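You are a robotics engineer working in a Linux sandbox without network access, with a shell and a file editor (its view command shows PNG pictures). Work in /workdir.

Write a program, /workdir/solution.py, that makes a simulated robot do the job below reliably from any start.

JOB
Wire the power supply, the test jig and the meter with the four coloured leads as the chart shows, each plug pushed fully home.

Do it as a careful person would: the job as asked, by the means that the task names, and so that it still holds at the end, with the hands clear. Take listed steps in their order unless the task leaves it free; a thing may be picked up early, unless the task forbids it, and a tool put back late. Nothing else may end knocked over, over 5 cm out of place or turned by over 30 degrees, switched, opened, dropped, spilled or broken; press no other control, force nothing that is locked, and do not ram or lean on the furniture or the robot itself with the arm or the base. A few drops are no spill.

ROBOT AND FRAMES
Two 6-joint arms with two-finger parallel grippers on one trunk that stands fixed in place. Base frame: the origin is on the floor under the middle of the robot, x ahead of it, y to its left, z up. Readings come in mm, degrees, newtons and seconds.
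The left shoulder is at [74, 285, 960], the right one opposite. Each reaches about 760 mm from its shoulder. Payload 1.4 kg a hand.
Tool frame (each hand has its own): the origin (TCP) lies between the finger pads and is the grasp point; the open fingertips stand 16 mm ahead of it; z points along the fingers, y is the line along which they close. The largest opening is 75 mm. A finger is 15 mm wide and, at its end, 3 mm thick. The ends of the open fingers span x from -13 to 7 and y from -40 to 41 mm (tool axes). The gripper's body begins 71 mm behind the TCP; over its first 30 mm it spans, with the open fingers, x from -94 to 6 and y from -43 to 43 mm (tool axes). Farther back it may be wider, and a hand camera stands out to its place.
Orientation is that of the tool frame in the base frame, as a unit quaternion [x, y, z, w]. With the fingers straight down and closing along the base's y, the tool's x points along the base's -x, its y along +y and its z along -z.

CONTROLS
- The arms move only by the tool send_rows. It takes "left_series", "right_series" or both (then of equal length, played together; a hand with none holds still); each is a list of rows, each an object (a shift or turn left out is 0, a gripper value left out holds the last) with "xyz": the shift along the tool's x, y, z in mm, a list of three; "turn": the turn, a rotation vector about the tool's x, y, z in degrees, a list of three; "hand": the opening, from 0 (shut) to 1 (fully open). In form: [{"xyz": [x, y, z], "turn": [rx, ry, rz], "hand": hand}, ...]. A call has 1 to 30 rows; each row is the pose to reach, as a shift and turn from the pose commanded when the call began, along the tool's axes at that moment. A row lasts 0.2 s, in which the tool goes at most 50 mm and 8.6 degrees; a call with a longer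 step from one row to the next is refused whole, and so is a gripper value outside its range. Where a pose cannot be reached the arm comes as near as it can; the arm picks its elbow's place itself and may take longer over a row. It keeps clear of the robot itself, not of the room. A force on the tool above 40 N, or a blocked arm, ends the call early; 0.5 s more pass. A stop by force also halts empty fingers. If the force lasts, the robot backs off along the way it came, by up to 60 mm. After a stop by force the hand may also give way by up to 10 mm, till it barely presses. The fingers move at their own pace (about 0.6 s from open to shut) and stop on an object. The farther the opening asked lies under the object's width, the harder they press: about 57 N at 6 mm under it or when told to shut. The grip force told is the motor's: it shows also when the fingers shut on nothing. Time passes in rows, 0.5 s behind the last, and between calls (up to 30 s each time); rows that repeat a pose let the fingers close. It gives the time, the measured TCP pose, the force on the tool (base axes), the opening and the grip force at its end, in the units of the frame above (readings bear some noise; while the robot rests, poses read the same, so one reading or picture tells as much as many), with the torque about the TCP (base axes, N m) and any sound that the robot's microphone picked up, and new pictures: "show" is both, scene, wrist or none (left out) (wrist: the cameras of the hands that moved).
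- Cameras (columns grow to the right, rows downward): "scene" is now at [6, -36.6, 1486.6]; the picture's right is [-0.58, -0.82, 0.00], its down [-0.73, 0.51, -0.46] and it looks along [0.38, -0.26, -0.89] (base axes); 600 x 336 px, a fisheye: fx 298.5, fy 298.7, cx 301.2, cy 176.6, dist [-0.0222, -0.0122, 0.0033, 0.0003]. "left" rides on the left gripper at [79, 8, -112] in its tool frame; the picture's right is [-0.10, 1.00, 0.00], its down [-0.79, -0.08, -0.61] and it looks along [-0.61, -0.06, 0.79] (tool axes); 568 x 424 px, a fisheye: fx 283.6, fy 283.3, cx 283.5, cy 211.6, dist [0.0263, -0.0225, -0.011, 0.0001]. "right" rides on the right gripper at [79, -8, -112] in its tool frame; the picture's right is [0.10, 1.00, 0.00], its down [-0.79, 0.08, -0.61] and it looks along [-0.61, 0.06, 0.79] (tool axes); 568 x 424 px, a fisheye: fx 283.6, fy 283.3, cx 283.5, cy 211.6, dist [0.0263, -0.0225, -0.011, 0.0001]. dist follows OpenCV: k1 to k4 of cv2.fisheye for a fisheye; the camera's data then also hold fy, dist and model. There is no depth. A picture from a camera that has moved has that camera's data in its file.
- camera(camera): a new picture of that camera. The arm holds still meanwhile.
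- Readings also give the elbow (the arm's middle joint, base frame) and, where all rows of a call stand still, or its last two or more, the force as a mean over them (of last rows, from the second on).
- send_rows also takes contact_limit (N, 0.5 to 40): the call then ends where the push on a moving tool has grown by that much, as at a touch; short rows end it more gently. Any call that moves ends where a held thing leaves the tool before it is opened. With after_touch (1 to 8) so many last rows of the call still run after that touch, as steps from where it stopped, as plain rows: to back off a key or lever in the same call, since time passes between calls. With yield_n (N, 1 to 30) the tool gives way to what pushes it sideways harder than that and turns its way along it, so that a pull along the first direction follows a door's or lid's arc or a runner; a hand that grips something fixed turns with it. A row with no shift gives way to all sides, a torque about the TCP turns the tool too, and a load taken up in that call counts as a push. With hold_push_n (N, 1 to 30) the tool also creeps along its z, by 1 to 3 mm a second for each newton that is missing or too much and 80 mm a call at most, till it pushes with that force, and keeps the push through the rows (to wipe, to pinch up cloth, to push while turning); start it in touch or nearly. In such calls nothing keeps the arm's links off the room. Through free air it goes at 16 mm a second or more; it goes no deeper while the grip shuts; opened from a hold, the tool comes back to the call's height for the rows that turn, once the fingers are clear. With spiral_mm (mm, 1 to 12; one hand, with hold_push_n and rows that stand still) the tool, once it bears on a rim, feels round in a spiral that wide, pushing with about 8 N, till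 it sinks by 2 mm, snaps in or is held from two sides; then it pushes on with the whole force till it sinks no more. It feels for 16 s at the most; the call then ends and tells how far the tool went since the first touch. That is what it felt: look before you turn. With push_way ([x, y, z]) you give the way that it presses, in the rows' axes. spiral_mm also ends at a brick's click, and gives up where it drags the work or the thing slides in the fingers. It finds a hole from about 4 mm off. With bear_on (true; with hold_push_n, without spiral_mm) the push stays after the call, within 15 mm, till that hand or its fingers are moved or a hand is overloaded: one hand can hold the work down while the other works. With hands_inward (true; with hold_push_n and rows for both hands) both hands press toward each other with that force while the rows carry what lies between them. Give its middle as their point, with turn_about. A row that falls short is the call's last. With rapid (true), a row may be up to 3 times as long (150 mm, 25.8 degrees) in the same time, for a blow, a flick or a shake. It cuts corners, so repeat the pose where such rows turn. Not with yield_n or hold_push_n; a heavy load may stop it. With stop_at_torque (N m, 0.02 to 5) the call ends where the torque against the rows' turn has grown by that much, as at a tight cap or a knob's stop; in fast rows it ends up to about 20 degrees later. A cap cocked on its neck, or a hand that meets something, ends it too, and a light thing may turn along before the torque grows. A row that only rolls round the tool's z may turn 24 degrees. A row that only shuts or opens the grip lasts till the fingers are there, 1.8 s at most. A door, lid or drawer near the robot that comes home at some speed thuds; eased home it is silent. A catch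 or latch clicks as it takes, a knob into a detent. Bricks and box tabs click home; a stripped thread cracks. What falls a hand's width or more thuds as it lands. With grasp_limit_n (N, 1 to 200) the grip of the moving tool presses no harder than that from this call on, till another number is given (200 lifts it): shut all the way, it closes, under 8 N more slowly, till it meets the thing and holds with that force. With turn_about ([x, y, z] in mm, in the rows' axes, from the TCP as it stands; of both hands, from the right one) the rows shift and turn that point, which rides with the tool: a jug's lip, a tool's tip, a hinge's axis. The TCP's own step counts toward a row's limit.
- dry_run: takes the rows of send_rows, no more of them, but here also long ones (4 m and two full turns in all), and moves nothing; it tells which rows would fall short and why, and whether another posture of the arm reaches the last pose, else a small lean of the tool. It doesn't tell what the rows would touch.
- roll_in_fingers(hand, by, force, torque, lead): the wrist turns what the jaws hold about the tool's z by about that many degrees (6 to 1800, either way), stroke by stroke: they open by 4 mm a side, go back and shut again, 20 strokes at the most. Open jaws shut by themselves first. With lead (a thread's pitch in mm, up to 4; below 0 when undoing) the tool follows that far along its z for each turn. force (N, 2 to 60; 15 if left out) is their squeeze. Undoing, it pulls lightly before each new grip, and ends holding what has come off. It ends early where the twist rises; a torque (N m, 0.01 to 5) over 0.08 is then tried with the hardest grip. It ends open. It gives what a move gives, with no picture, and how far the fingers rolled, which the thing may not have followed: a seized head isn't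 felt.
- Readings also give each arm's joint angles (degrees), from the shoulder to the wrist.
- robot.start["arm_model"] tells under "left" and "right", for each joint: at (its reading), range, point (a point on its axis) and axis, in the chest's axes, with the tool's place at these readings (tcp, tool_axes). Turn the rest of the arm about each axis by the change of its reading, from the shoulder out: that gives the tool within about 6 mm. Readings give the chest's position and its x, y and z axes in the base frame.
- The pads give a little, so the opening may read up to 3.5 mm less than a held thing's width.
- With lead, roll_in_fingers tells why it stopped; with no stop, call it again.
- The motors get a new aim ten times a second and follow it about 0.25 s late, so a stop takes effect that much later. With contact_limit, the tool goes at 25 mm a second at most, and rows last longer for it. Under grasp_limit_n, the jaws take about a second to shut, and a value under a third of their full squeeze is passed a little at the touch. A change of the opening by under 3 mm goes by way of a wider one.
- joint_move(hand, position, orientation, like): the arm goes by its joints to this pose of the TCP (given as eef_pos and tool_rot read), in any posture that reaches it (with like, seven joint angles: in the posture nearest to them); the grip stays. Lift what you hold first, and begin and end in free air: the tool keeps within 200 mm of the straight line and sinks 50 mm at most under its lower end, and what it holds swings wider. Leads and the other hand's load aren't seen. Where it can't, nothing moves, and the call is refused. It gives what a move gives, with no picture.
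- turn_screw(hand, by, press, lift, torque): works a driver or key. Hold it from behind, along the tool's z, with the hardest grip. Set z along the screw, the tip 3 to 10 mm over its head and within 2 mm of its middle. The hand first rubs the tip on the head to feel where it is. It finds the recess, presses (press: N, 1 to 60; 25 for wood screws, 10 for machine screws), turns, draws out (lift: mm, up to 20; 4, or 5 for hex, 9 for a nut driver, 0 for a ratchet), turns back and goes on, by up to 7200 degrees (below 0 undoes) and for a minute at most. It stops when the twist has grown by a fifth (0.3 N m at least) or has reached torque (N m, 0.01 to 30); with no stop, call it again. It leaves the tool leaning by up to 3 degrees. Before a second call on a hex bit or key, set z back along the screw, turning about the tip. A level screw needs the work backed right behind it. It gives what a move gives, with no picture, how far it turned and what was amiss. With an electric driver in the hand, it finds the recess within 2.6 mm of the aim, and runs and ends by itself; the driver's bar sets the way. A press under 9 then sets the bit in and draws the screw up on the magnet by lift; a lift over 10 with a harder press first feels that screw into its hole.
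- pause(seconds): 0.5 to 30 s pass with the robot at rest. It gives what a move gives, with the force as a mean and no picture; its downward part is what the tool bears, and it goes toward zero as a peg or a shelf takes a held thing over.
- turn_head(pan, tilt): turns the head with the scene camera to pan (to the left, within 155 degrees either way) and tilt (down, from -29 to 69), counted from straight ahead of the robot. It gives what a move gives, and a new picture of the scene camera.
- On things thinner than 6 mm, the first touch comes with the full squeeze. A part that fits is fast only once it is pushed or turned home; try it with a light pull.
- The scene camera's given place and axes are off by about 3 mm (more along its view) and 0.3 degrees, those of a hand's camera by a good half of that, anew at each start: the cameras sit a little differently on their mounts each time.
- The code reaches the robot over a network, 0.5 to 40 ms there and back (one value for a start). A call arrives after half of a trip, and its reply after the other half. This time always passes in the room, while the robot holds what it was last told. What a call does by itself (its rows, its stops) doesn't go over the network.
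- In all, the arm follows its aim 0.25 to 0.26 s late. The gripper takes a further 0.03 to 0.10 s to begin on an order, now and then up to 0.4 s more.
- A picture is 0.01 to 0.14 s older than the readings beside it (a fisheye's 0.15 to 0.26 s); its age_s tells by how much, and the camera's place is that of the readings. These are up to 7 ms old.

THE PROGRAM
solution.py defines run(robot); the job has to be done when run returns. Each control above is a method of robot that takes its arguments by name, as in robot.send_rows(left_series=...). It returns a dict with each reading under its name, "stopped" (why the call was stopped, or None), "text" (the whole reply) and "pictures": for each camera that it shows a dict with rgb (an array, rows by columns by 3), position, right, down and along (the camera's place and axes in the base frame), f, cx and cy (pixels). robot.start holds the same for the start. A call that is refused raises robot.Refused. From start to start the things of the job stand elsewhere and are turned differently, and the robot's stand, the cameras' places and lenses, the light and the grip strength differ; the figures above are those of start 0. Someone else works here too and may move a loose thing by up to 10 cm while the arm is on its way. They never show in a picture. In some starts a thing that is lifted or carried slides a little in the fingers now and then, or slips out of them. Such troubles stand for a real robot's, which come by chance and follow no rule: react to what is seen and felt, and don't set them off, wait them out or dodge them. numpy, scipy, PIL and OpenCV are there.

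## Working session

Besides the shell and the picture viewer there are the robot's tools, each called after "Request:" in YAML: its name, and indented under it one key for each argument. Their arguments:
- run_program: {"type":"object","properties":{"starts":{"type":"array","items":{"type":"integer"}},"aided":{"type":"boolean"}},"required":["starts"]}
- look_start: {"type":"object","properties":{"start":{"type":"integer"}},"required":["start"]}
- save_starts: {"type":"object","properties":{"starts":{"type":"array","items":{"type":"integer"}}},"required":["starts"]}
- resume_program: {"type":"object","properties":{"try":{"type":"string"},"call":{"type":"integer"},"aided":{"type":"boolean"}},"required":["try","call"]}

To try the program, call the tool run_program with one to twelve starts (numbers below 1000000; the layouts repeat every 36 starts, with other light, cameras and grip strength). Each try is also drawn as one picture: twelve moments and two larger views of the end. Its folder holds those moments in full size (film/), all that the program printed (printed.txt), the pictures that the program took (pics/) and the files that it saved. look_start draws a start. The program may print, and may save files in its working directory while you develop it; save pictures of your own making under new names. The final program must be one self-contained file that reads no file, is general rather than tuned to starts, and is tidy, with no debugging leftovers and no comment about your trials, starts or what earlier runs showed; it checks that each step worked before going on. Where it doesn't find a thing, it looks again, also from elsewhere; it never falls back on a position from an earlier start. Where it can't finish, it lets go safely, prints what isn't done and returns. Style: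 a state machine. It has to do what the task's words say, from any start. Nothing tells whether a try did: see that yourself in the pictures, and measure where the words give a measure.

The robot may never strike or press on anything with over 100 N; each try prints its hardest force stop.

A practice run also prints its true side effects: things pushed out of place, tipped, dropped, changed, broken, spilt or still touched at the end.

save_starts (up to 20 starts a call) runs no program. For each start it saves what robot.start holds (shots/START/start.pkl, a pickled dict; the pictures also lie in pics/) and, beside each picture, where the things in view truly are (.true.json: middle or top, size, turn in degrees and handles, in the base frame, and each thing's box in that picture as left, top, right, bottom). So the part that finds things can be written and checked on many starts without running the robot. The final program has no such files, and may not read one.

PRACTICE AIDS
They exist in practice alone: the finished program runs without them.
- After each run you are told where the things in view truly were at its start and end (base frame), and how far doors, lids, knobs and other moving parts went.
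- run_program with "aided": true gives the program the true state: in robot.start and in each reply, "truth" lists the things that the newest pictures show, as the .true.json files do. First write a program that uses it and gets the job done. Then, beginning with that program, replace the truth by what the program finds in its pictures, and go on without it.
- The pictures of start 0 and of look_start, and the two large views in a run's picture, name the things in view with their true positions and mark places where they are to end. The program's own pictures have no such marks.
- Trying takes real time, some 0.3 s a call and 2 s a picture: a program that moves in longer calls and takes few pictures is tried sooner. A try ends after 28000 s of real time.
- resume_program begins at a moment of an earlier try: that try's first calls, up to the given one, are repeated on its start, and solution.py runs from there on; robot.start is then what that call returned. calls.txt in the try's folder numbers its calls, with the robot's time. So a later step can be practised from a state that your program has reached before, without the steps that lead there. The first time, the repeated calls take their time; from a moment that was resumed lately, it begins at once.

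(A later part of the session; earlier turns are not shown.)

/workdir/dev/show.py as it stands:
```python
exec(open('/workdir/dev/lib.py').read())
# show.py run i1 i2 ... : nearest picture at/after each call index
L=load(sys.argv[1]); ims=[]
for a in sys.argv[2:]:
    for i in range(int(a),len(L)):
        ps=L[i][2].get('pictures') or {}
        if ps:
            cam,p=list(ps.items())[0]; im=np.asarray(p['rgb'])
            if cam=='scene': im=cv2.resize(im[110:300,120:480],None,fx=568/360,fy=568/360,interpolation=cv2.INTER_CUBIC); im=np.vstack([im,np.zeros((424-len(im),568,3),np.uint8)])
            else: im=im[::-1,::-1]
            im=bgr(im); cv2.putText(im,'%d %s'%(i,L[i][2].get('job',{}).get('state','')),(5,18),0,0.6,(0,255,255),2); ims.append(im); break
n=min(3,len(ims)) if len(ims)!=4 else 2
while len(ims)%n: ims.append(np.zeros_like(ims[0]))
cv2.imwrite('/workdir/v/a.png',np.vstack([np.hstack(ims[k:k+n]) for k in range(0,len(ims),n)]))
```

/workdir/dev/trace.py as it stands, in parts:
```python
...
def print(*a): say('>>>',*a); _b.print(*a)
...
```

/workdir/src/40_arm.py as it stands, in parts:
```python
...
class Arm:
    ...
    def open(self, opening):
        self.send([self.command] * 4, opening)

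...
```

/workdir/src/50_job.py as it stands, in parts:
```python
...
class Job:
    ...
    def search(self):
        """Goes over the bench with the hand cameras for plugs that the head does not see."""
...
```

Request:
run_program:
  starts: [774,777,757,760,763,766,769,772,775,778,781,784]
  aided: true

```text
start 774: the program ran to its end; ended at 852 s after 500 calls; force stops 1, the hardest at 40 N; side effects: none; picture: runs/045_start774/film.png
truly, at the start (base frame, mm): black test lead middle [230.0, 206.0, 744.0]; black plug middle [313.0, 313.0, 746.0], turned -72.0 degrees; black plug middle [358.0, 169.0, 747.0], turned -72.0 degrees; red test lead middle [254.0, 102.0, 743.0]; red plug middle [388.0, 106.0, 746.0], turned -122.0 degrees; red plug middle [308.0, -21.0, 746.0], turned -122.0 degrees; blue test lead middle [290.0, -105.0, 743.0]; blue plug middle [425.0, -100.0, 746.0], turned -122.0 degrees; blue plug middle [340.0, -233.0, 747.0], turned -126.0 degrees; yellow test lead middle [264.0, -277.0, 743.0]; yellow plug middle [353.0, -167.0, 746.0], turned -69.0 degrees; yellow plug middle [389.0, -322.0, 746.0], turned -77.0 degrees
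truly, at the end (base frame, mm): black test lead middle [369.0, 131.0, 761.0]; black plug middle [473.0, 225.0, 785.0], turned -90.0 degrees; black plug middle [473.0, 50.0, 785.0], turned -90.0 degrees; red test lead middle [371.0, 106.0, 761.0]; red plug middle [473.0, 170.0, 785.0], turned -90.0 degrees; red plug middle [473.0, 0.0, 785.0], turned -90.0 degrees; blue test lead middle [373.0, -263.0, 760.0]; blue plug middle [473.0, -150.0, 785.0], turned -90.0 degrees; blue plug middle [473.0, -380.0, 785.0], turned -90.0 degrees; yellow test lead middle [374.0, -158.0, 759.0]; yellow plug middle [473.0, -50.0, 785.0], turned -90.0 degrees; yellow plug middle [473.0, -270.0, 785.0], turned -90.0 degrees; spool of purple wire middle [495.0, -510.0, 763.0], turned -90.0 degrees; spool of grey wire middle [495.0, -595.0, 763.0], turned -90.0 degrees; carton of cable ties middle [495.0, 495.0, 760.0], turned -93.0 degrees; carton of crimps middle [495.0, 410.0, 760.0], turned -91.0 degrees

start 777: the program ran to its end; ended at 1193 s after 779 calls; force stops 0; side effects: none; picture: runs/045_start777/film.png
truly, at the start (base frame, mm): black test lead middle [206.0, 171.0, 730.0]; black plug middle [312.0, 251.0, 746.0], turned -87.0 degrees; black plug middle [319.0, 101.0, 747.0], turned -87.0 degrees; red test lead middle [344.0, 136.0, 743.0]; red plug middle [473.0, 214.0, 746.0], turned -109.0 degrees; red plug middle [424.0, 72.0, 746.0], turned -109.0 degrees; blue test lead middle [341.0, -18.0, 743.0]; blue plug middle [467.0, 30.0, 746.0], turned -103.0 degrees; blue plug middle [433.0, -116.0, 746.0], turned -103.0 degrees; yellow test lead middle [276.0, -246.0, 742.0]; yellow plug middle [408.0, -222.0, 746.0], turned -114.0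 degrees; yellow plug middle [348.0, -360.0, 746.0], turned -114.0 degrees; carton of crimps middle [545.0, 460.0, 760.0], turned -91.0 degrees; carton of cable ties middle [545.0, 545.0, 760.0], turned -93.0 degrees; carton of ferrules middle [630.0, 460.0, 770.0], turned -87.0 degrees; carton of test clips middle [630.0, 545.0, 770.0], turned -89.0 degrees
truly, at the end (base frame, mm): black test lead middle [424.0, 173.0, 758.0]; black plug middle [522.0, 275.0, 785.0], turned -90.0 degrees; black plug middle [523.0, 100.0, 785.0], turned -90.0 degrees; red test lead middle [423.0, 118.0, 759.0]; red plug middle [523.0, 220.0, 785.0], turned -90.0 degrees; red plug middle [523.0, 50.0, 785.0], turned -89.0 degrees; blue test lead middle [449.0, -204.0, 767.0]; blue plug middle [523.0, -100.0, 785.0], turned -90.0 degrees; blue plug middle [523.0, -330.0, 785.0], turned -90.0 degrees; yellow test lead middle [501.0, -152.0, 783.0]; yellow plug middle [520.0, -220.0, 785.0], turned -90.0 degrees; yellow plug middle [523.0, -1.0, 785.0], turned -89.0 degrees; spool of grey wire middle [545.0, -545.0, 763.0], turned -90.0 degrees; carton of cable ties middle [545.0, 545.0, 760.0], turned -93.0 degrees; carton of crimps middle [545.0, 460.0, 760.0], turned -91.0 degrees; spool of purple wire middle [545.0, -460.0, 763.0], turned -90.0 degrees
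black plug for 0 V: the way down is blocked
black plug for 0 V: the way down is blocked

start 757: the program ran to its end; ended at 982 s after 517 calls; force stops 0; side effects: none; picture: runs/045_start757/film.png
truly, at the start (base frame, mm): black test lead middle [351.0, 235.0, 743.0]; black plug middle [482.0, 265.0, 746.0], turned -111.0 degrees; black plug middle [428.0, 125.0, 746.0], turned -111.0 degrees; red test lead middle [284.0, -26.0, 744.0]; red plug middle [384.0, 62.0, 746.0], turned -84.0 degrees; red plug middle [406.0, -85.0, 746.0], turned -82.0 degrees; blue test lead middle [309.0, -54.0, 743.0]; blue plug middle [440.0, -17.0, 746.0], turned -107.0 degrees; blue plug middle [390.0, -159.0, 746.0], turned -108.0 degrees; yellow test lead middle [310.0, -240.0, 743.0]; yellow plug middle [444.0, -234.0, 746.0], turned -121.0 degrees; yellow plug middle [366.0, -362.0, 746.0], turned -121.0 degrees
truly, at the end (base frame, mm): black test lead middle [417.0, 186.0, 761.0]; black plug middle [523.0, 275.0, 785.0], turned -90.0 degrees; black plug middle [523.0, 100.0, 785.0], turned -90.0 degrees; red test lead middle [416.0, 138.0, 763.0]; red plug middle [523.0, 220.0, 785.0], turned -90.0 degrees; red plug middle [523.0, 50.0, 785.0], turned -90.0 degrees; blue test lead middle [427.0, -202.0, 759.0]; blue plug middle [523.0, -100.0, 785.0], turned -90.0 degrees; blue plug middle [523.0, -330.0, 785.0], turned -90.0 degrees; yellow test lead middle [432.0, -130.0, 758.0]; yellow plug middle [523.0, 0.0, 785.0], turned -90.0 degrees; yellow plug middle [523.0, -220.0, 785.0], turned -90.0 degrees; carton of cable ties middle [545.0, 545.0, 760.0], turned -93.0 degrees; spool of grey wire middle [545.0, -545.0, 763.0],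 turned -90.0 degrees; carton of crimps middle [545.0, 460.0, 760.0], turned -91.0 degrees; spool of purple wire middle [545.0, -460.0, 763.0], turned -90.0 degrees

start 760: the program ran to its end; ended at 1031 s after 570 calls; force stops 0; side effects: none; picture: runs/045_start760/film.png
truly, at the start (base frame, mm): black test lead middle [306.0, 231.0, 743.0]; black plug middle [433.0, 277.0, 746.0], turned -104.0 degrees; black plug middle [397.0, 131.0, 746.0], turned -104.0 degrees; red test lead middle [324.0, -124.0, 744.0]; red plug middle [418.0, -28.0, 746.0], turned -78.0 degrees; red plug middle [448.0, -175.0, 746.0], turned -78.0 degrees; blue test lead middle [287.0, -223.0, 743.0]; blue plug middle [381.0, -128.0, 746.0], turned -79.0 degrees; blue plug middle [411.0, -275.0, 746.0], turned -79.0 degrees; yellow test lead middle [336.0, -372.0, 743.0]; yellow plug middle [465.0, -337.0, 746.0], turned -109.0 degrees; yellow plug middle [417.0, -479.0, 746.0], turned -109.0 degrees
truly, at the end (base frame, mm): black test lead middle [417.0, 98.0, 760.0]; black plug middle [523.0, 175.0, 785.0], turned -90.0 degrees; black plug middle [523.0, 0.0, 785.0], turned -90.0 degrees; red test lead middle [417.0, 24.0, 759.0]; red plug middle [523.0, 120.0, 785.0], turned -89.0 degrees; red plug middle [523.0, -50.0, 785.0], turned -91.0 degrees; blue test lead middle [424.0, -314.0, 759.0]; blue plug middle [523.0, -200.0, 785.0], turned -90.0 degrees; blue plug middle [523.0, -430.0, 785.0], turned -90.0 degrees; yellow test lead middle [421.0, -215.0, 766.0]; yellow plug middle [523.0, -320.0, 785.0], turned 90.0 degrees; yellow plug middle [523.0, -100.0, 785.0], turned -90.0 degrees; spool of purple wire middle [545.0, -560.0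, 763.0], turned -90.0 degrees; carton of cable ties middle [545.0, 445.0, 760.0], turned -93.0 degrees; spool of grey wire middle [545.0, -645.0, 763.0], turned -90.0 degrees

start 763: the program ran to its end; ended at 935 s after 576 calls; force stops 0; side effects: none; picture: runs/045_start763/film.png
truly, at the start (base frame, mm): black test lead middle [283.0, 316.0, 743.0]; black plug middle [346.0, 435.0, 746.0], turned -62.0 degrees; black plug middle [417.0, 303.0, 746.0], turned -62.0 degrees; red test lead middle [241.0, 111.0, 744.0]; red plug middle [335.0, 211.0, 746.0], turned -78.0 degrees; red plug middle [365.0, 63.0, 746.0], turned -75.0 degrees; blue test lead middle [244.0, 96.0, 743.0]; blue plug middle [377.0, 117.0, 746.0], turned -117.0 degrees; blue plug middle [312.0, -19.0, 746.0], turned -116.0 degrees; yellow test lead middle [301.0, -192.0, 743.0]; yellow plug middle [435.0, -189.0, 746.0], turned -123.0 degrees; yellow plug middle [354.0, -315.0, 746.0], turned -123.0 degrees
truly, at the end (base frame, mm): black test lead middle [367.0, 241.0, 760.0]; black plug middle [473.0, 325.0, 785.0], turned -90.0 degrees; black plug middle [473.0, 150.0, 785.0], turned -91.0 degrees; red test lead middle [366.0, 191.0, 763.0]; red plug middle [473.0, 270.0, 785.0], turned -90.0 degrees; red plug middle [473.0, 100.0, 785.0], turned -90.0 degrees; blue test lead middle [377.0, -154.0, 759.0]; blue plug middle [473.0, -50.0, 785.0], turned -90.0 degrees; blue plug middle [473.0, -280.0, 785.0], turned -90.0 degrees; yellow test lead middle [377.0, -80.0, 762.0]; yellow plug middle [473.0, 50.0, 785.0], turned -89.0 degrees; yellow plug middle [473.0, -170.0, 785.0], turned -90.0 degrees; carton of crimps middle [495.0, 510.0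, 760.0], turned -91.0 degrees; spool of grey wire middle [495.0, -495.0, 763.0], turned -90.0 degrees; carton of cable ties middle [495.0, 595.0, 760.0], turned -93.0 degrees; spool of purple wire middle [495.0, -410.0, 763.0], turned -90.0 degrees

start 766: the program ran to its end; ended at 943 s after 505 calls; force stops 0; side effects: none; picture: runs/045_start766/film.png
truly, at the start (base frame, mm): black test lead middle [339.0, 222.0, 743.0]; black plug middle [425.0, 326.0, 746.0], turned -74.0 degrees; black plug middle [467.0, 182.0, 746.0], turned -72.0 degrees; red test lead middle [316.0, 133.0, 744.0]; red plug middle [387.0, 245.0, 746.0], turned -67.0 degrees; red plug middle [450.0, 108.0, 746.0], turned -67.0 degrees; blue test lead middle [274.0, -1.0, 743.0]; blue plug middle [343.0, 115.0, 747.0], turned -65.0 degrees; blue plug middle [406.0, -21.0, 746.0], turned -65.0 degrees; yellow test lead middle [330.0, -204.0, 743.0]; yellow plug middle [464.0, -207.0, 746.0], turned -125.0 degrees; yellow plug middle [378.0, -330.0, 746.0], turned -125.0 degrees
truly, at the end (base frame, mm): black test lead middle [423.0, 213.0, 758.0]; black plug middle [523.0, 325.0, 785.0], turned -89.0 degrees; black plug middle [523.0, 150.0, 785.0], turned -89.0 degrees; red test lead middle [418.0, 182.0, 759.0]; red plug middle [523.0, 270.0, 785.0], turned -90.0 degrees; red plug middle [523.0, 100.0, 785.0], turned -89.0 degrees; blue test lead middle [425.0, -152.0, 761.0]; blue plug middle [523.0, -50.0, 785.0], turned -90.0 degrees; blue plug middle [523.0, -280.0, 785.0], turned -91.0 degrees; yellow test lead middle [423.0, -64.0, 759.0]; yellow plug middle [523.0, 50.0, 785.0], turned -90.0 degrees; yellow plug middle [523.0, -170.0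, 785.0], turned -90.0 degrees; spool of grey wire middle [545.0, -495.0, 763.0], turned -90.0 degrees; carton of crimps middle [545.0, 510.0, 760.0], turned -91.0 degrees; carton of cable ties middle [545.0, 595.0, 760.0], turned -93.0 degrees; spool of purple wire middle [545.0, -410.0, 763.0], turned -90.0 degrees

start 769: the program ran to its end; ended at 862 s after 454 calls; force stops 1, the hardest at 40 N; side effects: none; picture: runs/045_start769/film.png
truly, at the start (base frame, mm): black test lead middle [277.0, 253.0, 743.0]; black plug middle [409.0, 279.0, 746.0], turned -113.0 degrees; black plug middle [351.0, 141.0, 746.0], turned -113.0 degrees; red test lead middle [336.0, -113.0, 743.0]; red plug middle [435.0, -22.0, 746.0], turned -81.0 degrees; red plug middle [458.0, -171.0, 746.0], turned -81.0 degrees; blue test lead middle [336.0, -148.0, 744.0]; blue plug middle [464.0, -100.0, 746.0], turned -101.0 degrees; blue plug middle [427.0, -245.0, 746.0], turned -105.0 degrees; yellow test lead middle [346.0, -452.0, 743.0]; yellow plug middle [425.0, -343.0, 746.0], turned -70.0 degrees; yellow plug middle [477.0, -484.0, 746.0], turned -70.0 degrees
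truly, at the end (base frame, mm): black test lead middle [417.0, 87.0, 760.0]; black plug middle [523.0, 175.0, 785.0], turned -90.0 degrees; black plug middle [523.0, 0.0, 785.0], turned -90.0 degrees; red test lead middle [421.0, 8.0, 762.0]; red plug middle [523.0, 119.0, 785.0], turned -88.0 degrees; red plug middle [523.0, -51.0, 785.0], turned -89.0 degrees; blue test lead middle [424.0, -307.0, 760.0]; blue plug middle [523.0, -200.0, 785.0], turned -90.0 degrees; blue plug middle [523.0, -430.0, 785.0], turned -90.0 degrees; yellow test lead middle [422.0, -209.0, 762.0]; yellow plug middle [523.0, -100.0, 785.0], turned -90.0 degrees; yellow plug middle [523.0, -320.0, 785.0], turned -90.0 degrees; spool of purple wire middle [545.0, -560.0, 763.0], turned -90.0 degrees; carton of cable ties middle [545.0, 445.0, 760.0], turned -93.0 degrees; spool of grey wire middle [545.0, -645.0, 763.0], turned -90.0 degrees; carton of crimps middle [545.0, 360.0, 760.0], turned -91.0 degrees

start 772: the program ran to its end; ended at 935 s after 499 calls; force stops 0; side effects: none; picture: runs/045_start772/film.png
truly, at the start (base frame, mm): black test lead middle [271.0, 226.0, 742.0]; black plug middle [403.0, 249.0, 746.0], turned -114.0 degrees; black plug middle [342.0, 112.0, 746.0], turned -114.0 degrees; red test lead middle [362.0, 83.0, 743.0]; red plug middle [457.0, 177.0, 746.0], turned -79.0 degrees; red plug middle [486.0, 30.0, 746.0], turned -79.0 degrees; blue test lead middle [333.0, -5.0, 744.0]; blue plug middle [440.0, 76.0, 746.0], turned -86.0 degrees; blue plug middle [449.0, -74.0, 746.0], turned -87.0 degrees; yellow test lead middle [319.0, -271.0, 743.0]; yellow plug middle [444.0, -221.0, 746.0], turned -102.0 degrees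; yellow plug middle [413.0, -368.0, 746.0], turned -102.0 degrees
truly, at the end (base frame, mm): black test lead middle [417.0, 188.0, 762.0]; black plug middle [523.0, 275.0, 785.0], turned -90.0 degrees; black plug middle [523.0, 100.0, 785.0], turned -90.0 degrees; red test lead middle [419.0, 126.0, 758.0]; red plug middle [523.0, 219.0, 785.0], turned -89.0 degrees; red plug middle [523.0, 49.0, 785.0], turned -89.0 degrees; blue test lead middle [428.0, -198.0, 760.0]; blue plug middle [523.0, -100.0, 785.0], turned -90.0 degrees; blue plug middle [523.0, -330.0, 785.0], turned -90.0 degrees; yellow test lead middle [426.0, -125.0, 761.0]; yellow plug middle [523.0, 0.0, 785.0], turned -89.0 degrees; yellow plug middle [523.0, -220.0, 785.0], turned -90.0 degrees; carton of cable ties middle [545.0, 545.0, 760.0], turned -93.0 degrees; spool of grey wire middle [545.0, -545.0, 763.0], turned -90.0 degrees; carton of crimps middle [545.0, 460.0, 760.0], turned -91.0 degrees; spool of purple wire middle [545.0, -460.0, 763.0], turned -90.0 degrees
yellow plug for A: not pinched
blue plug for C: not pinched

start 775: the program ran to its end; ended at 978 s after 537 calls; force stops 0; side effects: none; picture: runs/045_start775/film.png
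truly, at the start (base frame, mm): black test lead middle [302.0, 348.0, 743.0]; black plug middle [434.0, 369.0, 746.0], turned -115.0 degrees; black plug middle [372.0, 233.0, 746.0], turned -115.0 degrees; red test lead middle [308.0, 45.0, 743.0]; red plug middle [373.0, 162.0, 746.0], turned -62.0 degrees; red plug middle [443.0, 29.0, 746.0], turned -62.0 degrees; blue test lead middle [323.0, -105.0, 743.0]; blue plug middle [435.0, -27.0, 746.0], turned -86.0 degrees; blue plug middle [436.0, -178.0, 746.0], turned -91.0 degrees; yellow test lead middle [288.0, -256.0, 743.0]; yellow plug middle [412.0, -229.0, 746.0], turned -112.0 degrees; yellow plug middle [373.0, -364.0, 746.0], turned -115.0 degrees
truly, at the end (base frame, mm): black test lead middle [428.0, 158.0, 761.0]; black plug middle [523.0, 100.0, 785.0], turned -90.0 degrees; black plug middle [523.0, 275.0, 785.0], turned 90.0 degrees; red test lead middle [416.0, 139.0, 763.0]; red plug middle [523.0, 220.0, 785.0], turned -90.0 degrees; red plug middle [523.0, 50.0, 785.0], turned -90.0 degrees; blue test lead middle [428.0, -206.0, 762.0]; blue plug middle [523.0, -330.0, 785.0], turned -90.0 degrees; blue plug middle [523.0, -100.0, 785.0], turned 90.0 degrees; yellow test lead middle [427.0, -123.0, 759.0]; yellow plug middle [523.0, 0.0, 785.0], turned -89.0 degrees; yellow plug middle [523.0, -220.0, 785.0], turned -90.0 degrees; spool of grey wire middle [545.0, -545.0, 763.0], turned -90.0 degrees; carton of cable ties middle [545.0, 545.0, 760.0], turned -93.0 degrees; spool of purple wire middle [545.0, -460.0, 763.0], turned -90.0 degrees; carton of crimps middle [545.0, 460.0, 760.0], turned -91.0 degrees

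start 778: the program ran to its end; ended at 1033 s after 604 calls; force stops 0; side effects: none; picture: runs/045_start778/film.png
truly, at the start (base frame, mm): black test lead middle [309.0, 336.0, 743.0]; black plug middle [443.0, 339.0, 746.0], turned -122.0 degrees; black plug middle [363.0, 213.0, 746.0], turned -122.0 degrees; red test lead middle [320.0, 12.0, 743.0]; red plug middle [440.0, 67.0, 746.0], turned -98.0 degrees; red plug middle [418.0, -83.0, 746.0], turned -98.0 degrees; blue test lead middle [358.0, -119.0, 744.0]; blue plug middle [461.0, -35.0, 746.0], turned -88.0 degrees; blue plug middle [476.0, -185.0, 746.0], turned -83.0 degrees; yellow test lead middle [297.0, -221.0, 744.0]; yellow plug middle [431.0, -232.0, 747.0], turned -127.0 degrees; yellow plug middle [339.0, -349.0, 746.0], turned -129.0 degrees
truly, at the end (base frame, mm): black test lead middle [417.0, 188.0, 760.0]; black plug middle [523.0, 275.0, 785.0], turned -90.0 degrees; black plug middle [523.0, 100.0, 785.0], turned -90.0 degrees; red test lead middle [418.0, 139.0, 760.0]; red plug middle [523.0, 220.0, 785.0], turned -90.0 degrees; red plug middle [522.0, 50.0, 785.0], turned -90.0 degrees; blue test lead middle [424.0, -222.0, 771.0]; blue plug middle [523.0, -330.0, 785.0], turned -91.0 degrees; blue plug middle [523.0, -100.0, 785.0], turned -90.0 degrees; yellow test lead middle [423.0, -111.0, 760.0]; yellow plug middle [523.0, 0.0, 785.0], turned -90.0 degrees; yellow plug middle [523.0, -220.0, 785.0], turned -90.0 degrees; spool of grey wire middle [545.0, -545.0, 763.0], turned -90.0 degrees; carton of cable ties middle [545.0, 545.0, 760.0], turned -93.0 degrees; spool of purple wire middle [545.0, -460.0, 763.0], turned -90.0 degrees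; carton of crimps middle [545.0, 460.0, 760.0], turned -91.0 degrees
blue plug for COM: the way down is blocked
blue plug for COM: the way down is blocked

start 781: the program ran to its end; ended at 869 s after 479 calls; force stops 0; side effects: none; picture: runs/045_start781/film.png
truly, at the start (base frame, mm): black test lead middle [333.0, 116.0, 744.0]; black plug middle [390.0, 239.0, 747.0], turned -57.0 degrees; black plug middle [467.0, 110.0, 746.0], turned -59.0 degrees; red test lead middle [343.0, 134.0, 743.0]; red plug middle [470.0, 178.0, 746.0], turned -103.0 degrees; red plug middle [430.0, 30.0, 747.0], turned -106.0 degrees; blue test lead middle [355.0, -103.0, 743.0]; blue plug middle [469.0, -32.0, 746.0], turned -92.0 degrees; blue plug middle [463.0, -182.0, 746.0], turned -92.0 degrees; yellow test lead middle [361.0, -311.0, 743.0]; yellow plug middle [479.0, -248.0, 746.0], turned -96.0 degrees; yellow plug middle [464.0, -397.0, 746.0], turned -96.0 degrees
truly, at the end (base frame, mm): black test lead middle [418.0, 183.0, 760.0]; black plug middle [523.0, 275.0, 785.0], turned -90.0 degrees; black plug middle [523.0, 100.0, 785.0], turned -90.0 degrees; red test lead middle [416.0, 139.0, 764.0]; red plug middle [523.0, 220.0, 785.0], turned -90.0 degrees; red plug middle [523.0, 50.0, 785.0], turned -90.0 degrees; blue test lead middle [424.0, -212.0, 759.0]; blue plug middle [523.0, -100.0, 785.0], turned -90.0 degrees; blue plug middle [523.0, -330.0, 785.0], turned -90.0 degrees; yellow test lead middle [422.0, -110.0, 761.0]; yellow plug middle [523.0, 0.0, 785.0], turned -90.0 degrees; yellow plug middle [523.0, -220.0, 785.0], turned -90.0 degrees; spool of grey wire middle [545.0, -545.0, 763.0], turned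 -90.0 degrees; carton of cable ties middle [545.0, 545.0, 760.0], turned -93.0 degrees; spool of purple wire middle [545.0, -460.0, 763.0], turned -90.0 degrees; carton of crimps middle [545.0, 460.0, 760.0], turned -91.0 degrees
blue plug for C: not pinched

start 784: the program ran to its end; ended at 836 s after 473 calls; force stops 0; side effects: none; picture: runs/045_start784/film.png
truly, at the start (base frame, mm): black test lead middle [271.0, 415.0, 743.0]; black plug middle [361.0, 515.0, 746.0], turned -76.0 degrees; black plug middle [397.0, 370.0, 746.0], turned -76.0 degrees; red test lead middle [278.0, 242.0, 743.0]; red plug middle [411.0, 260.0, 746.0], turned -116.0 degrees; red plug middle [345.0, 125.0, 746.0], turned -116.0 degrees; blue test lead middle [290.0, 40.0, 743.0]; blue plug middle [421.0, 70.0, 746.0], turned -111.0 degrees; blue plug middle [367.0, -70.0, 746.0], turned -111.0 degrees; yellow test lead middle [269.0, -130.0, 743.0]; yellow plug middle [343.0, -18.0, 747.0], turned -68.0 degrees; yellow plug middle [401.0, -156.0, 746.0], turned -67.0 degrees; carton of crimps middle [495.0, 560.0, 760.0], turned -91.0 degrees
truly, at the end (base frame, mm): black test lead middle [367.0, 288.0, 761.0]; black plug middle [473.0, 375.0, 785.0], turned -90.0 degrees; black plug middle [473.0, 200.0, 785.0], turned -90.0 degrees; red test lead middle [369.0, 239.0, 760.0]; red plug middle [473.0, 320.0, 785.0], turned -90.0 degrees; red plug middle [473.0, 150.0, 785.0], turned -90.0 degrees; blue test lead middle [374.0, -116.0, 759.0]; blue plug middle [473.0, 0.0, 785.0], turned -90.0 degrees; blue plug middle [473.0, -230.0, 785.0], turned -90.0 degrees; yellow test lead middle [375.0, -6.0, 758.0]; yellow plug middle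 [473.0, 100.0, 785.0], turned -90.0 degrees; yellow plug middle [473.0, -120.0, 785.0], turned -90.0 degrees; carton of crimps middle [495.0, 560.0, 760.0], turned -91.0 degrees; spool of grey wire middle [495.0, -445.0, 763.0], turned -90.0 degrees; carton of cable ties middle [495.0, 645.0, 760.0], turned -93.0 degrees; spool of purple wire middle [495.0, -360.0, 763.0], turned -90.0 degrees
yellow plug for A: not pinched
```

```bash
cd /workdir; grep  ">>>" runs/045_*/trace.txt | sed 's/runs.045_start//; s/.trace.txt//' | uniq -c; grep -h "   lower" runs/045_*/trace.txt | awk '{print $2,$3}' | sort | uniq -c;  grep -h "   lower" runs/044_*/trace.txt | awk '{print $2,$3}' | sort | uniq -c
```

```text
      1 772:>>> yellow plug for A: not pinched
      1 772:>>> blue plug for C: not pinched
      2 777:>>> black plug for 0 V: the way down is blocked
      2 778:>>> blue plug for COM: the way down is blocked
      1 781:>>> blue plug for C: not pinched
      1 784:>>> yellow plug for A: not pinched
      4 False 7
    146 True 1
     45 True 3
      8 True 5
     10 True 7
      3 False 1
      8 False 7
    152 True 1
     46 True 3
      8 True 5
     10 True 7
```

```bash
cd /workdir && tail -n 105 runs/045_start777/trace.txt | cut -c1-170; cat src/37_seat.py
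```

```text
     F 12 True [15.2 -1.8 2.2] 
     F 14 True [18.5 -2.4 2.5] 
     F 16 True [20.9 -2.7 3.2] snap
     F 10.0 True [20.0 -2.6 2.1] 
     F 2.0 True [18.7 -2.6 1.4] 
   tip [18.7 -2.6 1.4] seen [-4.8 -0.1 1.6] open 11.7
== RELEASE yellow A right i 672
== CHECK yellow A right i 674
     look 676 True [-1.2 0.2 0.3 -0.1 0.2 0.1] 
   gap A -0.5 True
== SURVEY yellow A right i 677
   find yellow 0.38[-129 -87 180]
   loose {'yellow': ['[-129 -87 180]']}
== CHOOSE yellow A right i 680
== AIM yellow VOLT right i 680
     look 682 True [0.9 0.2 0.1 0.1 -0.1 -0.1] 
   find yellow 0.54[-94 -88 -8] 0.23[-147 -130 -150] 0.22[-170 -79 172] 0.21[-74 -43 68] 0.20[-18 21 38]
   fit_plug yellow [-95.3 -87.9 6.2] hd -5 d [-1.9 0.3 0.1] [-2.7 0.3 2.6] share 0.61 loc True
   clutter 134 behind 0 lean 0
== SHIFT yellow VOLT right i 683
     look 686 True [-0.1 0.0 0.7 0.1 -0.2 -0.1] 
   fit_plug yellow [-96.9 -87.5 4.9] hd -5 d [-1.6 0.2 -1.3] [-0.6 -2.2 0.2] share 0.93 loc True
   lower True 1 [1.4 -0.3 0.8]
   shifted to [-94 -68 -5]
== AIM yellow VOLT right i 692
     look 694 True [0.0 0.1 -0.1 -0.0 0.0 0.0] 
   find yellow 0.68[-93 -63 0] 0.24[-90 -104 -112] 0.22[-145 -128 -158] 0.22[-169 -63 180] 0.22[-73 -41 75]
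   fit_plug yellow [-93.3 -62.1 6.5] hd 2 d [-0.0 1.2 0.3] [-2.9 2.1 2.0] share 0.98 loc True
   clutter 15 behind 0 lean 0
== SHIFT yellow VOLT right i 695
     look 698 True [-0.3 -0.1 -0.0 -0.1 -0.1 0.0] 
   fit_plug yellow [-92.0 -61.5 5.7] hd 3 d [1.3 0.5 -0.5] [-0.1 -1.5 1.3] share 1.00 loc True
   lower True 1 [-0.1 -1.1 0.6]
   shifted to [-93 -62 2]
== AIM yellow VOLT right i 704
     look 706 True [0.2 0.3 -0.3 0.0 0.0 0.0] 
   find yellow 0.64[-96 -61 7] 0.24[-89 -105 -112] 0.22[-183 -74 -165] 0.22[-72 -69 -15] 0.21[-142 -128 -158]
   fit_plug yellow [-94.3 -63.2 6.8] hd 2 d [1.0 -2.0 0.7] [0.5 2.9 -5.1] share 0.93 loc True
   clutter 2 behind 0 lean 0
== GRASP yellow VOLT right i 709
     look 710 True [0.7 0.2 0.3 -0.1 -0.1 -0.0] 
   fit_plug yellow [-94.0 -63.0 6.3] hd 2 d [0.4 0.2 0.2] [2.7 -0.1 0.0] share 0.98 loc True
   lower True 3 [-1.3 0.2 -1.0]
   held [1.4 -0.2 1.1] open 11.7
== LIFT yellow VOLT right i 715
== MEASURE yellow VOLT right i 716
     look 717 True [-0.3 -1.7 0.1 0.1 0.0 -0.2] tip [-101.1 0.8 6.3]
   fit_held yellow tip [-0.0 0.1 1.2] pitch -2.8 [0.51 0.72 0.57 0.63 0.33 0.46] loc True
     look 719 True [0.2 0.4 0.1 0.1 -0.1 0.1] tip [-36.5 1.6 -1.5]
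== APPROACH yellow VOLT right i 720
     look 722 True [-0.2 0.9 0.3 0.1 -0.1 0.2] tip [-5.6 -0.4 -1.3]
   tip [-5.5 -1.0 -1.6] seen [-5.6 -0.4 -1.3] open 11.7
== APPROACH yellow VOLT right i 723
     look 725 True [-0.1 -0.2 0.1 0.1 -0.1 0.0] tip [-6.0 0.6 -0.5]
   tip [-5.9 0.7 -0.6] seen [-6.0 0.6 -0.5] open 11.7
== APPROACH yellow VOLT right i 726
     look 728 True [0.1 1.0 0.2 0.1 -0.1 0.2] tip [-5.2 0.1 0.4]
   tip [-5.3 -0.6 0.2] seen [-5.2 0.1 0.4] open 11.7
== CATCH yellow VOLT right i 729
   tip [4.0 -0.6 -0.3] seen [-5.2 0.1 0.4] open 11.7
== PRESS yellow VOLT right i 730
     F 3 True [4.8 -0.3 0.4] 
     F 6 True [8.7 -0.0 2.5] 
     F 8 True [12.4 -0.4 3.0] 
     F 10 True [13.9 -0.7 3.2] 
     F 12 True [14.8 -0.4 3.7] 
     F 14 True [16.2 -0.5 4.3] 
     F 16 True [16.8 -0.9 4.4] 
     F 18 True [18.1 -0.8 5.1] 
     F 20 True [20.2 -0.8 5.5] 
     F 22 True [20.5 -0.9 5.8] 
     F 0.0 True [15.5 -1.4 1.5] 
   tip [15.5 -1.4 1.5] seen [-5.2 0.1 0.4] open 11.7
== RELEASE yellow VOLT right i 741
== CHECK yellow VOLT right i 743
     look 745 True [-0.4 -0.4 -0.3 -0.1 0.2 0.0] 
   gap VOLT 0.1 True
== SURVEY yellow VOLT right i 746
   loose {'yellow': ['[-129 -87 180]']}
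== INSPECT yellow VOLT right i 746
     look 750 True [-1.2 -0.3 -0.7 -0.1 0.4 0.0] 
   gap 0 V 0.1 True
== INSPECT black 0 V right i 751
     look 753 True [-0.1 0.2 0.1 0.0 0.2 -0.1] 
   gap IN - -0.6 True
== INSPECT black IN - right i 754
     look 756 True [-0.7 -0.2 -1.1 0.1 0.4 -0.1] 
   gap 24 V -0.6 True
== INSPECT red 24 V right i 757
     look 759 True [0.1 0.4 -0.2 -0.1 0.2 0.0] 
   gap IN + -0.3 True
== INSPECT red IN + right i 760
     look 764 True [-0.9 -0.4 0.1 -0.1 0.3 -0.0] 
   gap C -0.1 True
== INSPECT blue C right i 765
     look 767 True [-0.9 -0.3 -0.8 -0.0 0.3 -0.1] 
   gap COM -0.4 True
== INSPECT blue COM right i 768
     look 772 True [0.7 -0.5 0.3 -0.1 -0.0 0.1] 
   gap A -0.5 True
== INSPECT yellow A right i 773
     look 777 True [-0.7 -0.4 0.2 0.0 0.2 -0.1] 
   gap VOLT 0.1 True
== INSPECT yellow VOLT right i 778
== FINISH yellow VOLT right i 778
def seat_gap(view, socket, roll):
    """How far a plug stands out from its home, by the white of the ring that shows over it in a view from above.

    An empty socket gives the ring's whole height, and a hidden ring gives None.
    """
    heights, across = np.arange(13.0, -13.0, -0.25), np.array([-4.0, -3.0, 3.0, 4.0])
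    centre = socket_at(socket) + HOME * EX
    pixels = view.project(centre + heights[:, None, None] * EZ + across[:, None] * EY)
    white = sample(np.maximum(view.rgb.min(axis=2) - 0.25 * np.ptp(view.rgb, axis=2), 0), pixels).mean(axis=1)
    peak = np.where(np.abs(heights - 6) < 3.5, white, 0).argmax()
    floor = white[peak:].min()
    if not (view.located and view.shows(pixels).all() and white[peak] > 1.3 * floor + 4):
        return None
    edge = heights[peak + np.argmax(white[peak:] < 0.6 * floor + 0.4 * white[peak])]
    top = (HALF_WIDTH - 3.5 * abs(math.sin(roll)) * (abs(roll) > 0.5)) / math.cos(roll)
    sight = view.pose.p - centre
    return (top - edge) * -sight[0] / sight[2]
```

View /workdir/runs/045_start777/film.png

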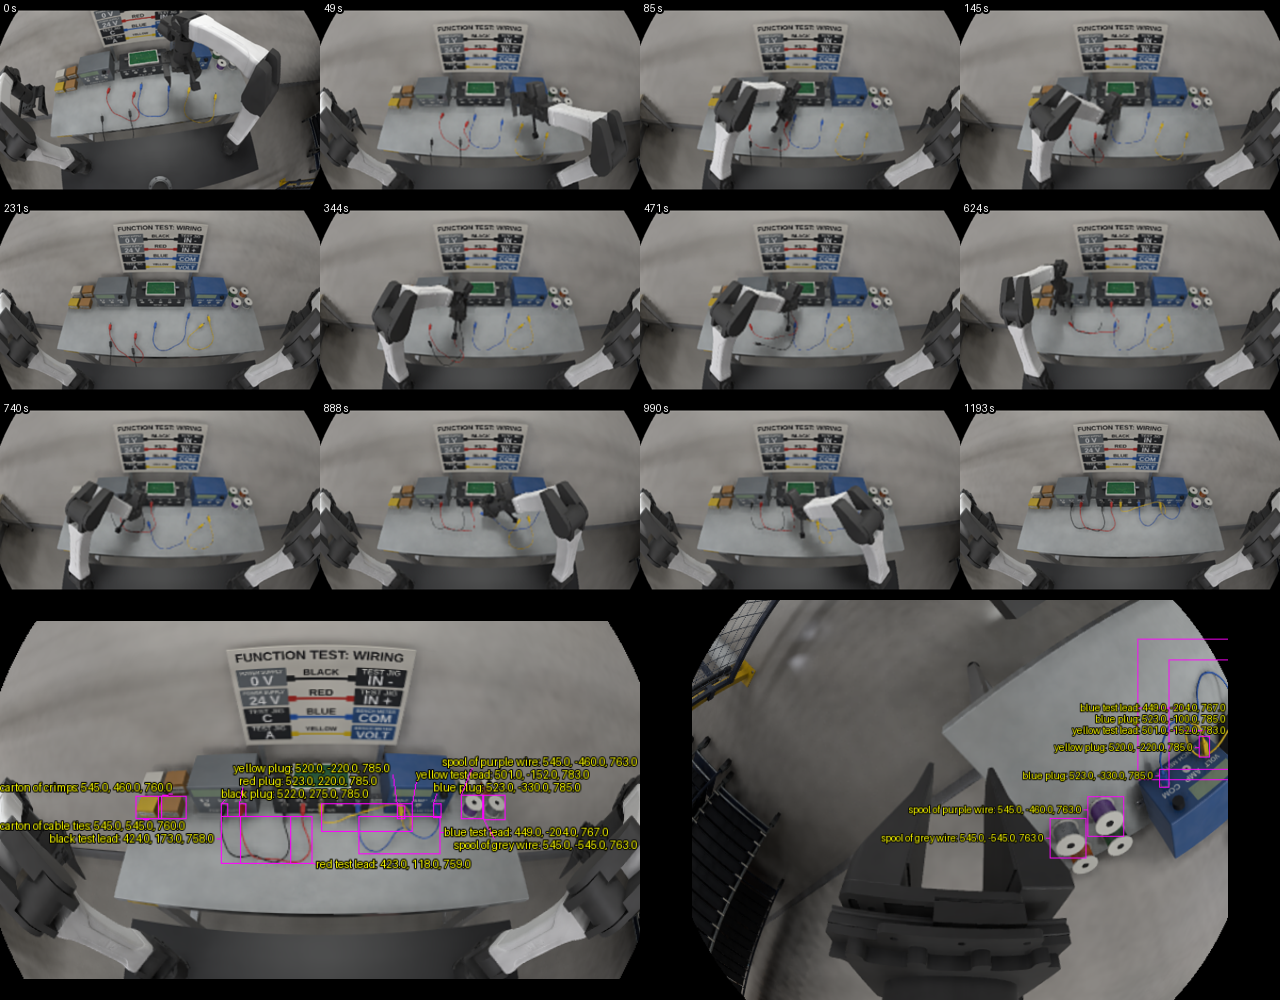

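```bash
cd /workdir && python3 dev/show.py 045_start777 682 706 717 728 745 777
```

```text
(no output)
```

View /workdir/v/a.png

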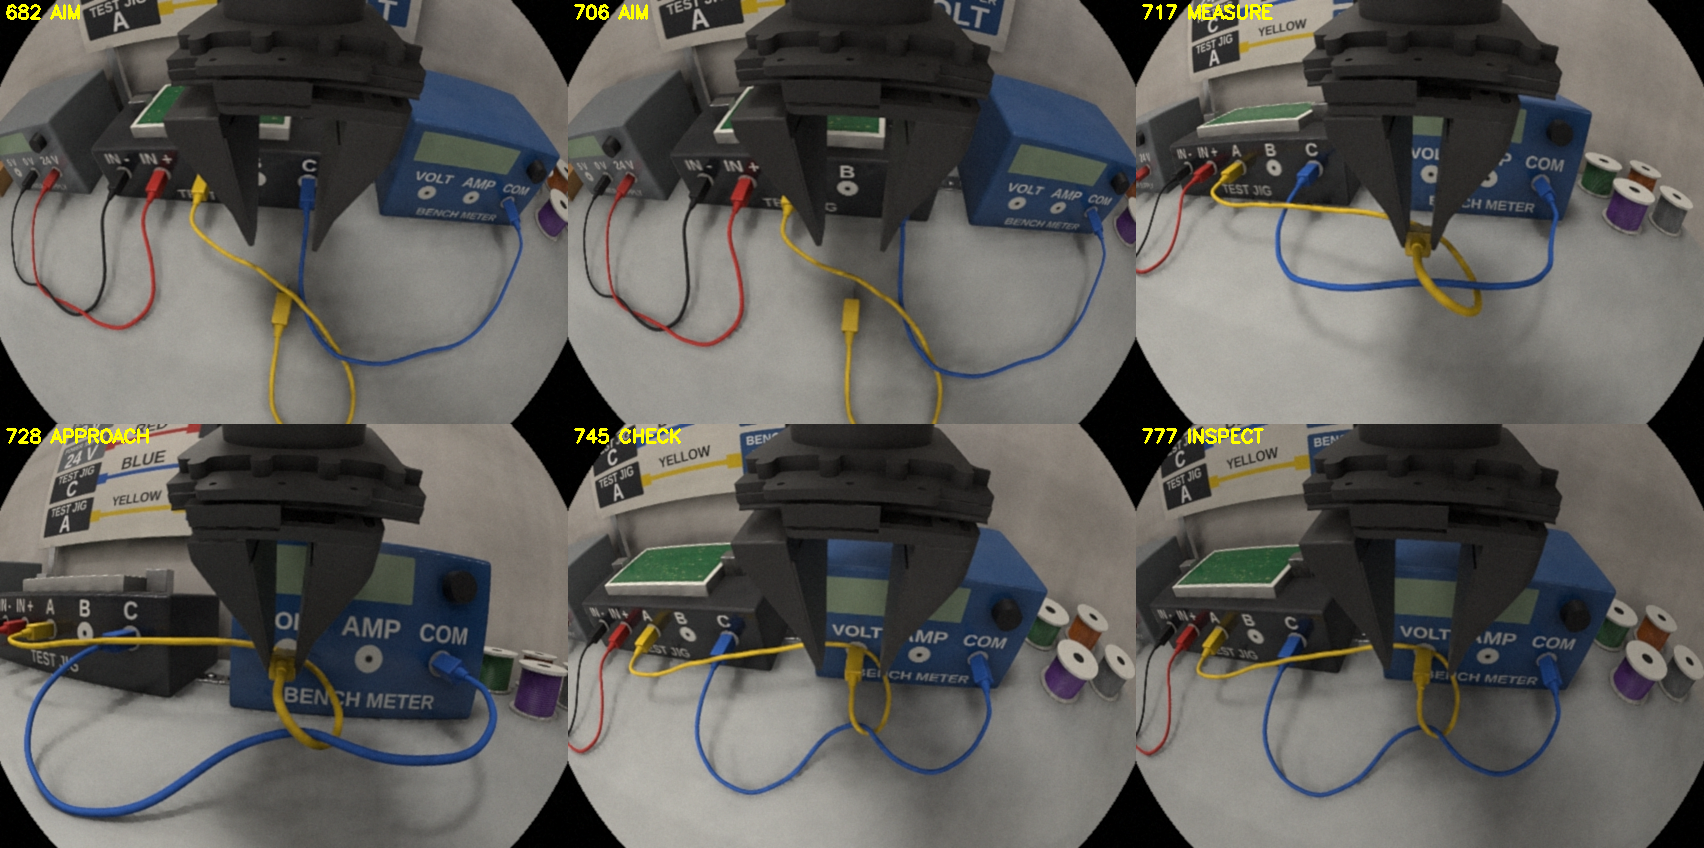

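```bash
cd /workdir && python3 - <<'E'
import glob,re,collections
C=collections.Counter(); FS=collections.Counter()
for f in sorted(glob.glob('runs/0[2-4]*/trace.txt')):
    if int(f[5:8])<26: continue
    segs=re.split(r'(?m)^== ',open(f).read())
    for k,s in enumerate(segs):
        if not s.startswith('PRESS'): continue
        sn=re.search(r'F (\d+) .*snap',s)
        if sn: C['snap']+=1; FS[int(sn.group(1))]+=1; continue
        nxt=[x.split()[0] for x in segs[k+1:k+5]]
        C['no snap '+nxt[0]]+=1
        if nxt[0]=='RELEASE' or nxt[1]=='RELEASE':
            print(f[5:-10],s.split('\n')[0],'prev',segs[k-1].split()[0],re.findall(r'F (\d+) (\w+) \[(\S+)',s)[-1],nxt,re.findall(r'gap .*',''.join(segs[k+1:k+4]))[:2])
print(C,sorted(FS.items()))
print([ (f[5:-10],l.strip()) for f in sorted(glob.glob('runs/0[2-4]*/trace.txt')) for l in open(f) if 'pop' in l][:20])
E
```

```text
029_start13 PRESS black IN - right i 122 prev REGRASP ('22', 'True', '19.5') ['RELEASE', 'CHECK', 'SURVEY', 'INSPECT'] ['gap IN - 0.2 True']
029_start13 PRESS red IN + right i 155 prev REGRASP ('22', 'True', '19.0') ['RELEASE', 'CHECK', 'SURVEY', 'INSPECT'] ['gap IN + 0.1 True']
029_start13 PRESS blue COM right i 184 prev REGRASP ('22', 'True', '19.2') ['RELEASE', 'CHECK', 'SURVEY', 'INSPECT'] ['gap COM 0.1 True']
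029_start13 PRESS yellow A right i 210 prev REGRASP ('22', 'True', '17.5') ['RELEASE', 'CHECK', 'SURVEY', 'INSPECT'] ['gap A 0.1 True']
029_start13 PRESS yellow VOLT right i 236 prev REGRASP ('22', 'True', '18.0') ['RELEASE', 'CHECK', 'SURVEY', 'INSPECT'] ['gap VOLT 0.1 True']
030_start13 PRESS blue C right i 12 prev REGRASP ('22', 'True', '20.2') ['RELEASE', 'CHECK', 'SURVEY', 'INSPECT'] ['gap C 0.6 True']
045_start777 PRESS yellow VOLT right i 730 prev CATCH ('22', 'True', '20.5') ['RELEASE', 'CHECK', 'SURVEY', 'INSPECT'] ['gap VOLT 0.1 True']
045_start781 PRESS yellow VOLT right i 416 prev CATCH ('10', 'True', '7.0') ['RELEASE', 'CHECK', 'REGRASP', 'PRESS'] ['gap VOLT 4.6 True', 'gap VOLT 4.8 True']
Counter({'snap': 744, 'no snap WITHDRAW': 24, 'no snap RELEASE': 8}) [(10, 2), (12, 59), (14, 519), (16, 153), (18, 10), (20, 1)]
[('026_start13', "! 319 ['heard: pop']"), ('030_start13', "pops Counter({'snap': 8, 'pop': 1}) {'IN +', '24 V', 'VOLT', 'C', 'COM', 'IN -', 'A', '0 V'}")]
```

```bash
cd /workdir && ls && wc -l src/*.py && cat dev/mk.sh
```

```text
__pycache__
bak
dev
pics
runs
shots
solution.py
src
start0
v
  187 src/10_geometry.py
  146 src/20_fronts.py
  167 src/30_plugs.py
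   60 src/35_held.py
   19 src/37_seat.py
  375 src/40_arm.py
  580 src/50_job.py
 1534 total
#!/bin/bash
cd /workdir; cat src/[0-9]*.py dev/hook.py "$@" > solution.py; python3 -m py_compile solution.py
```

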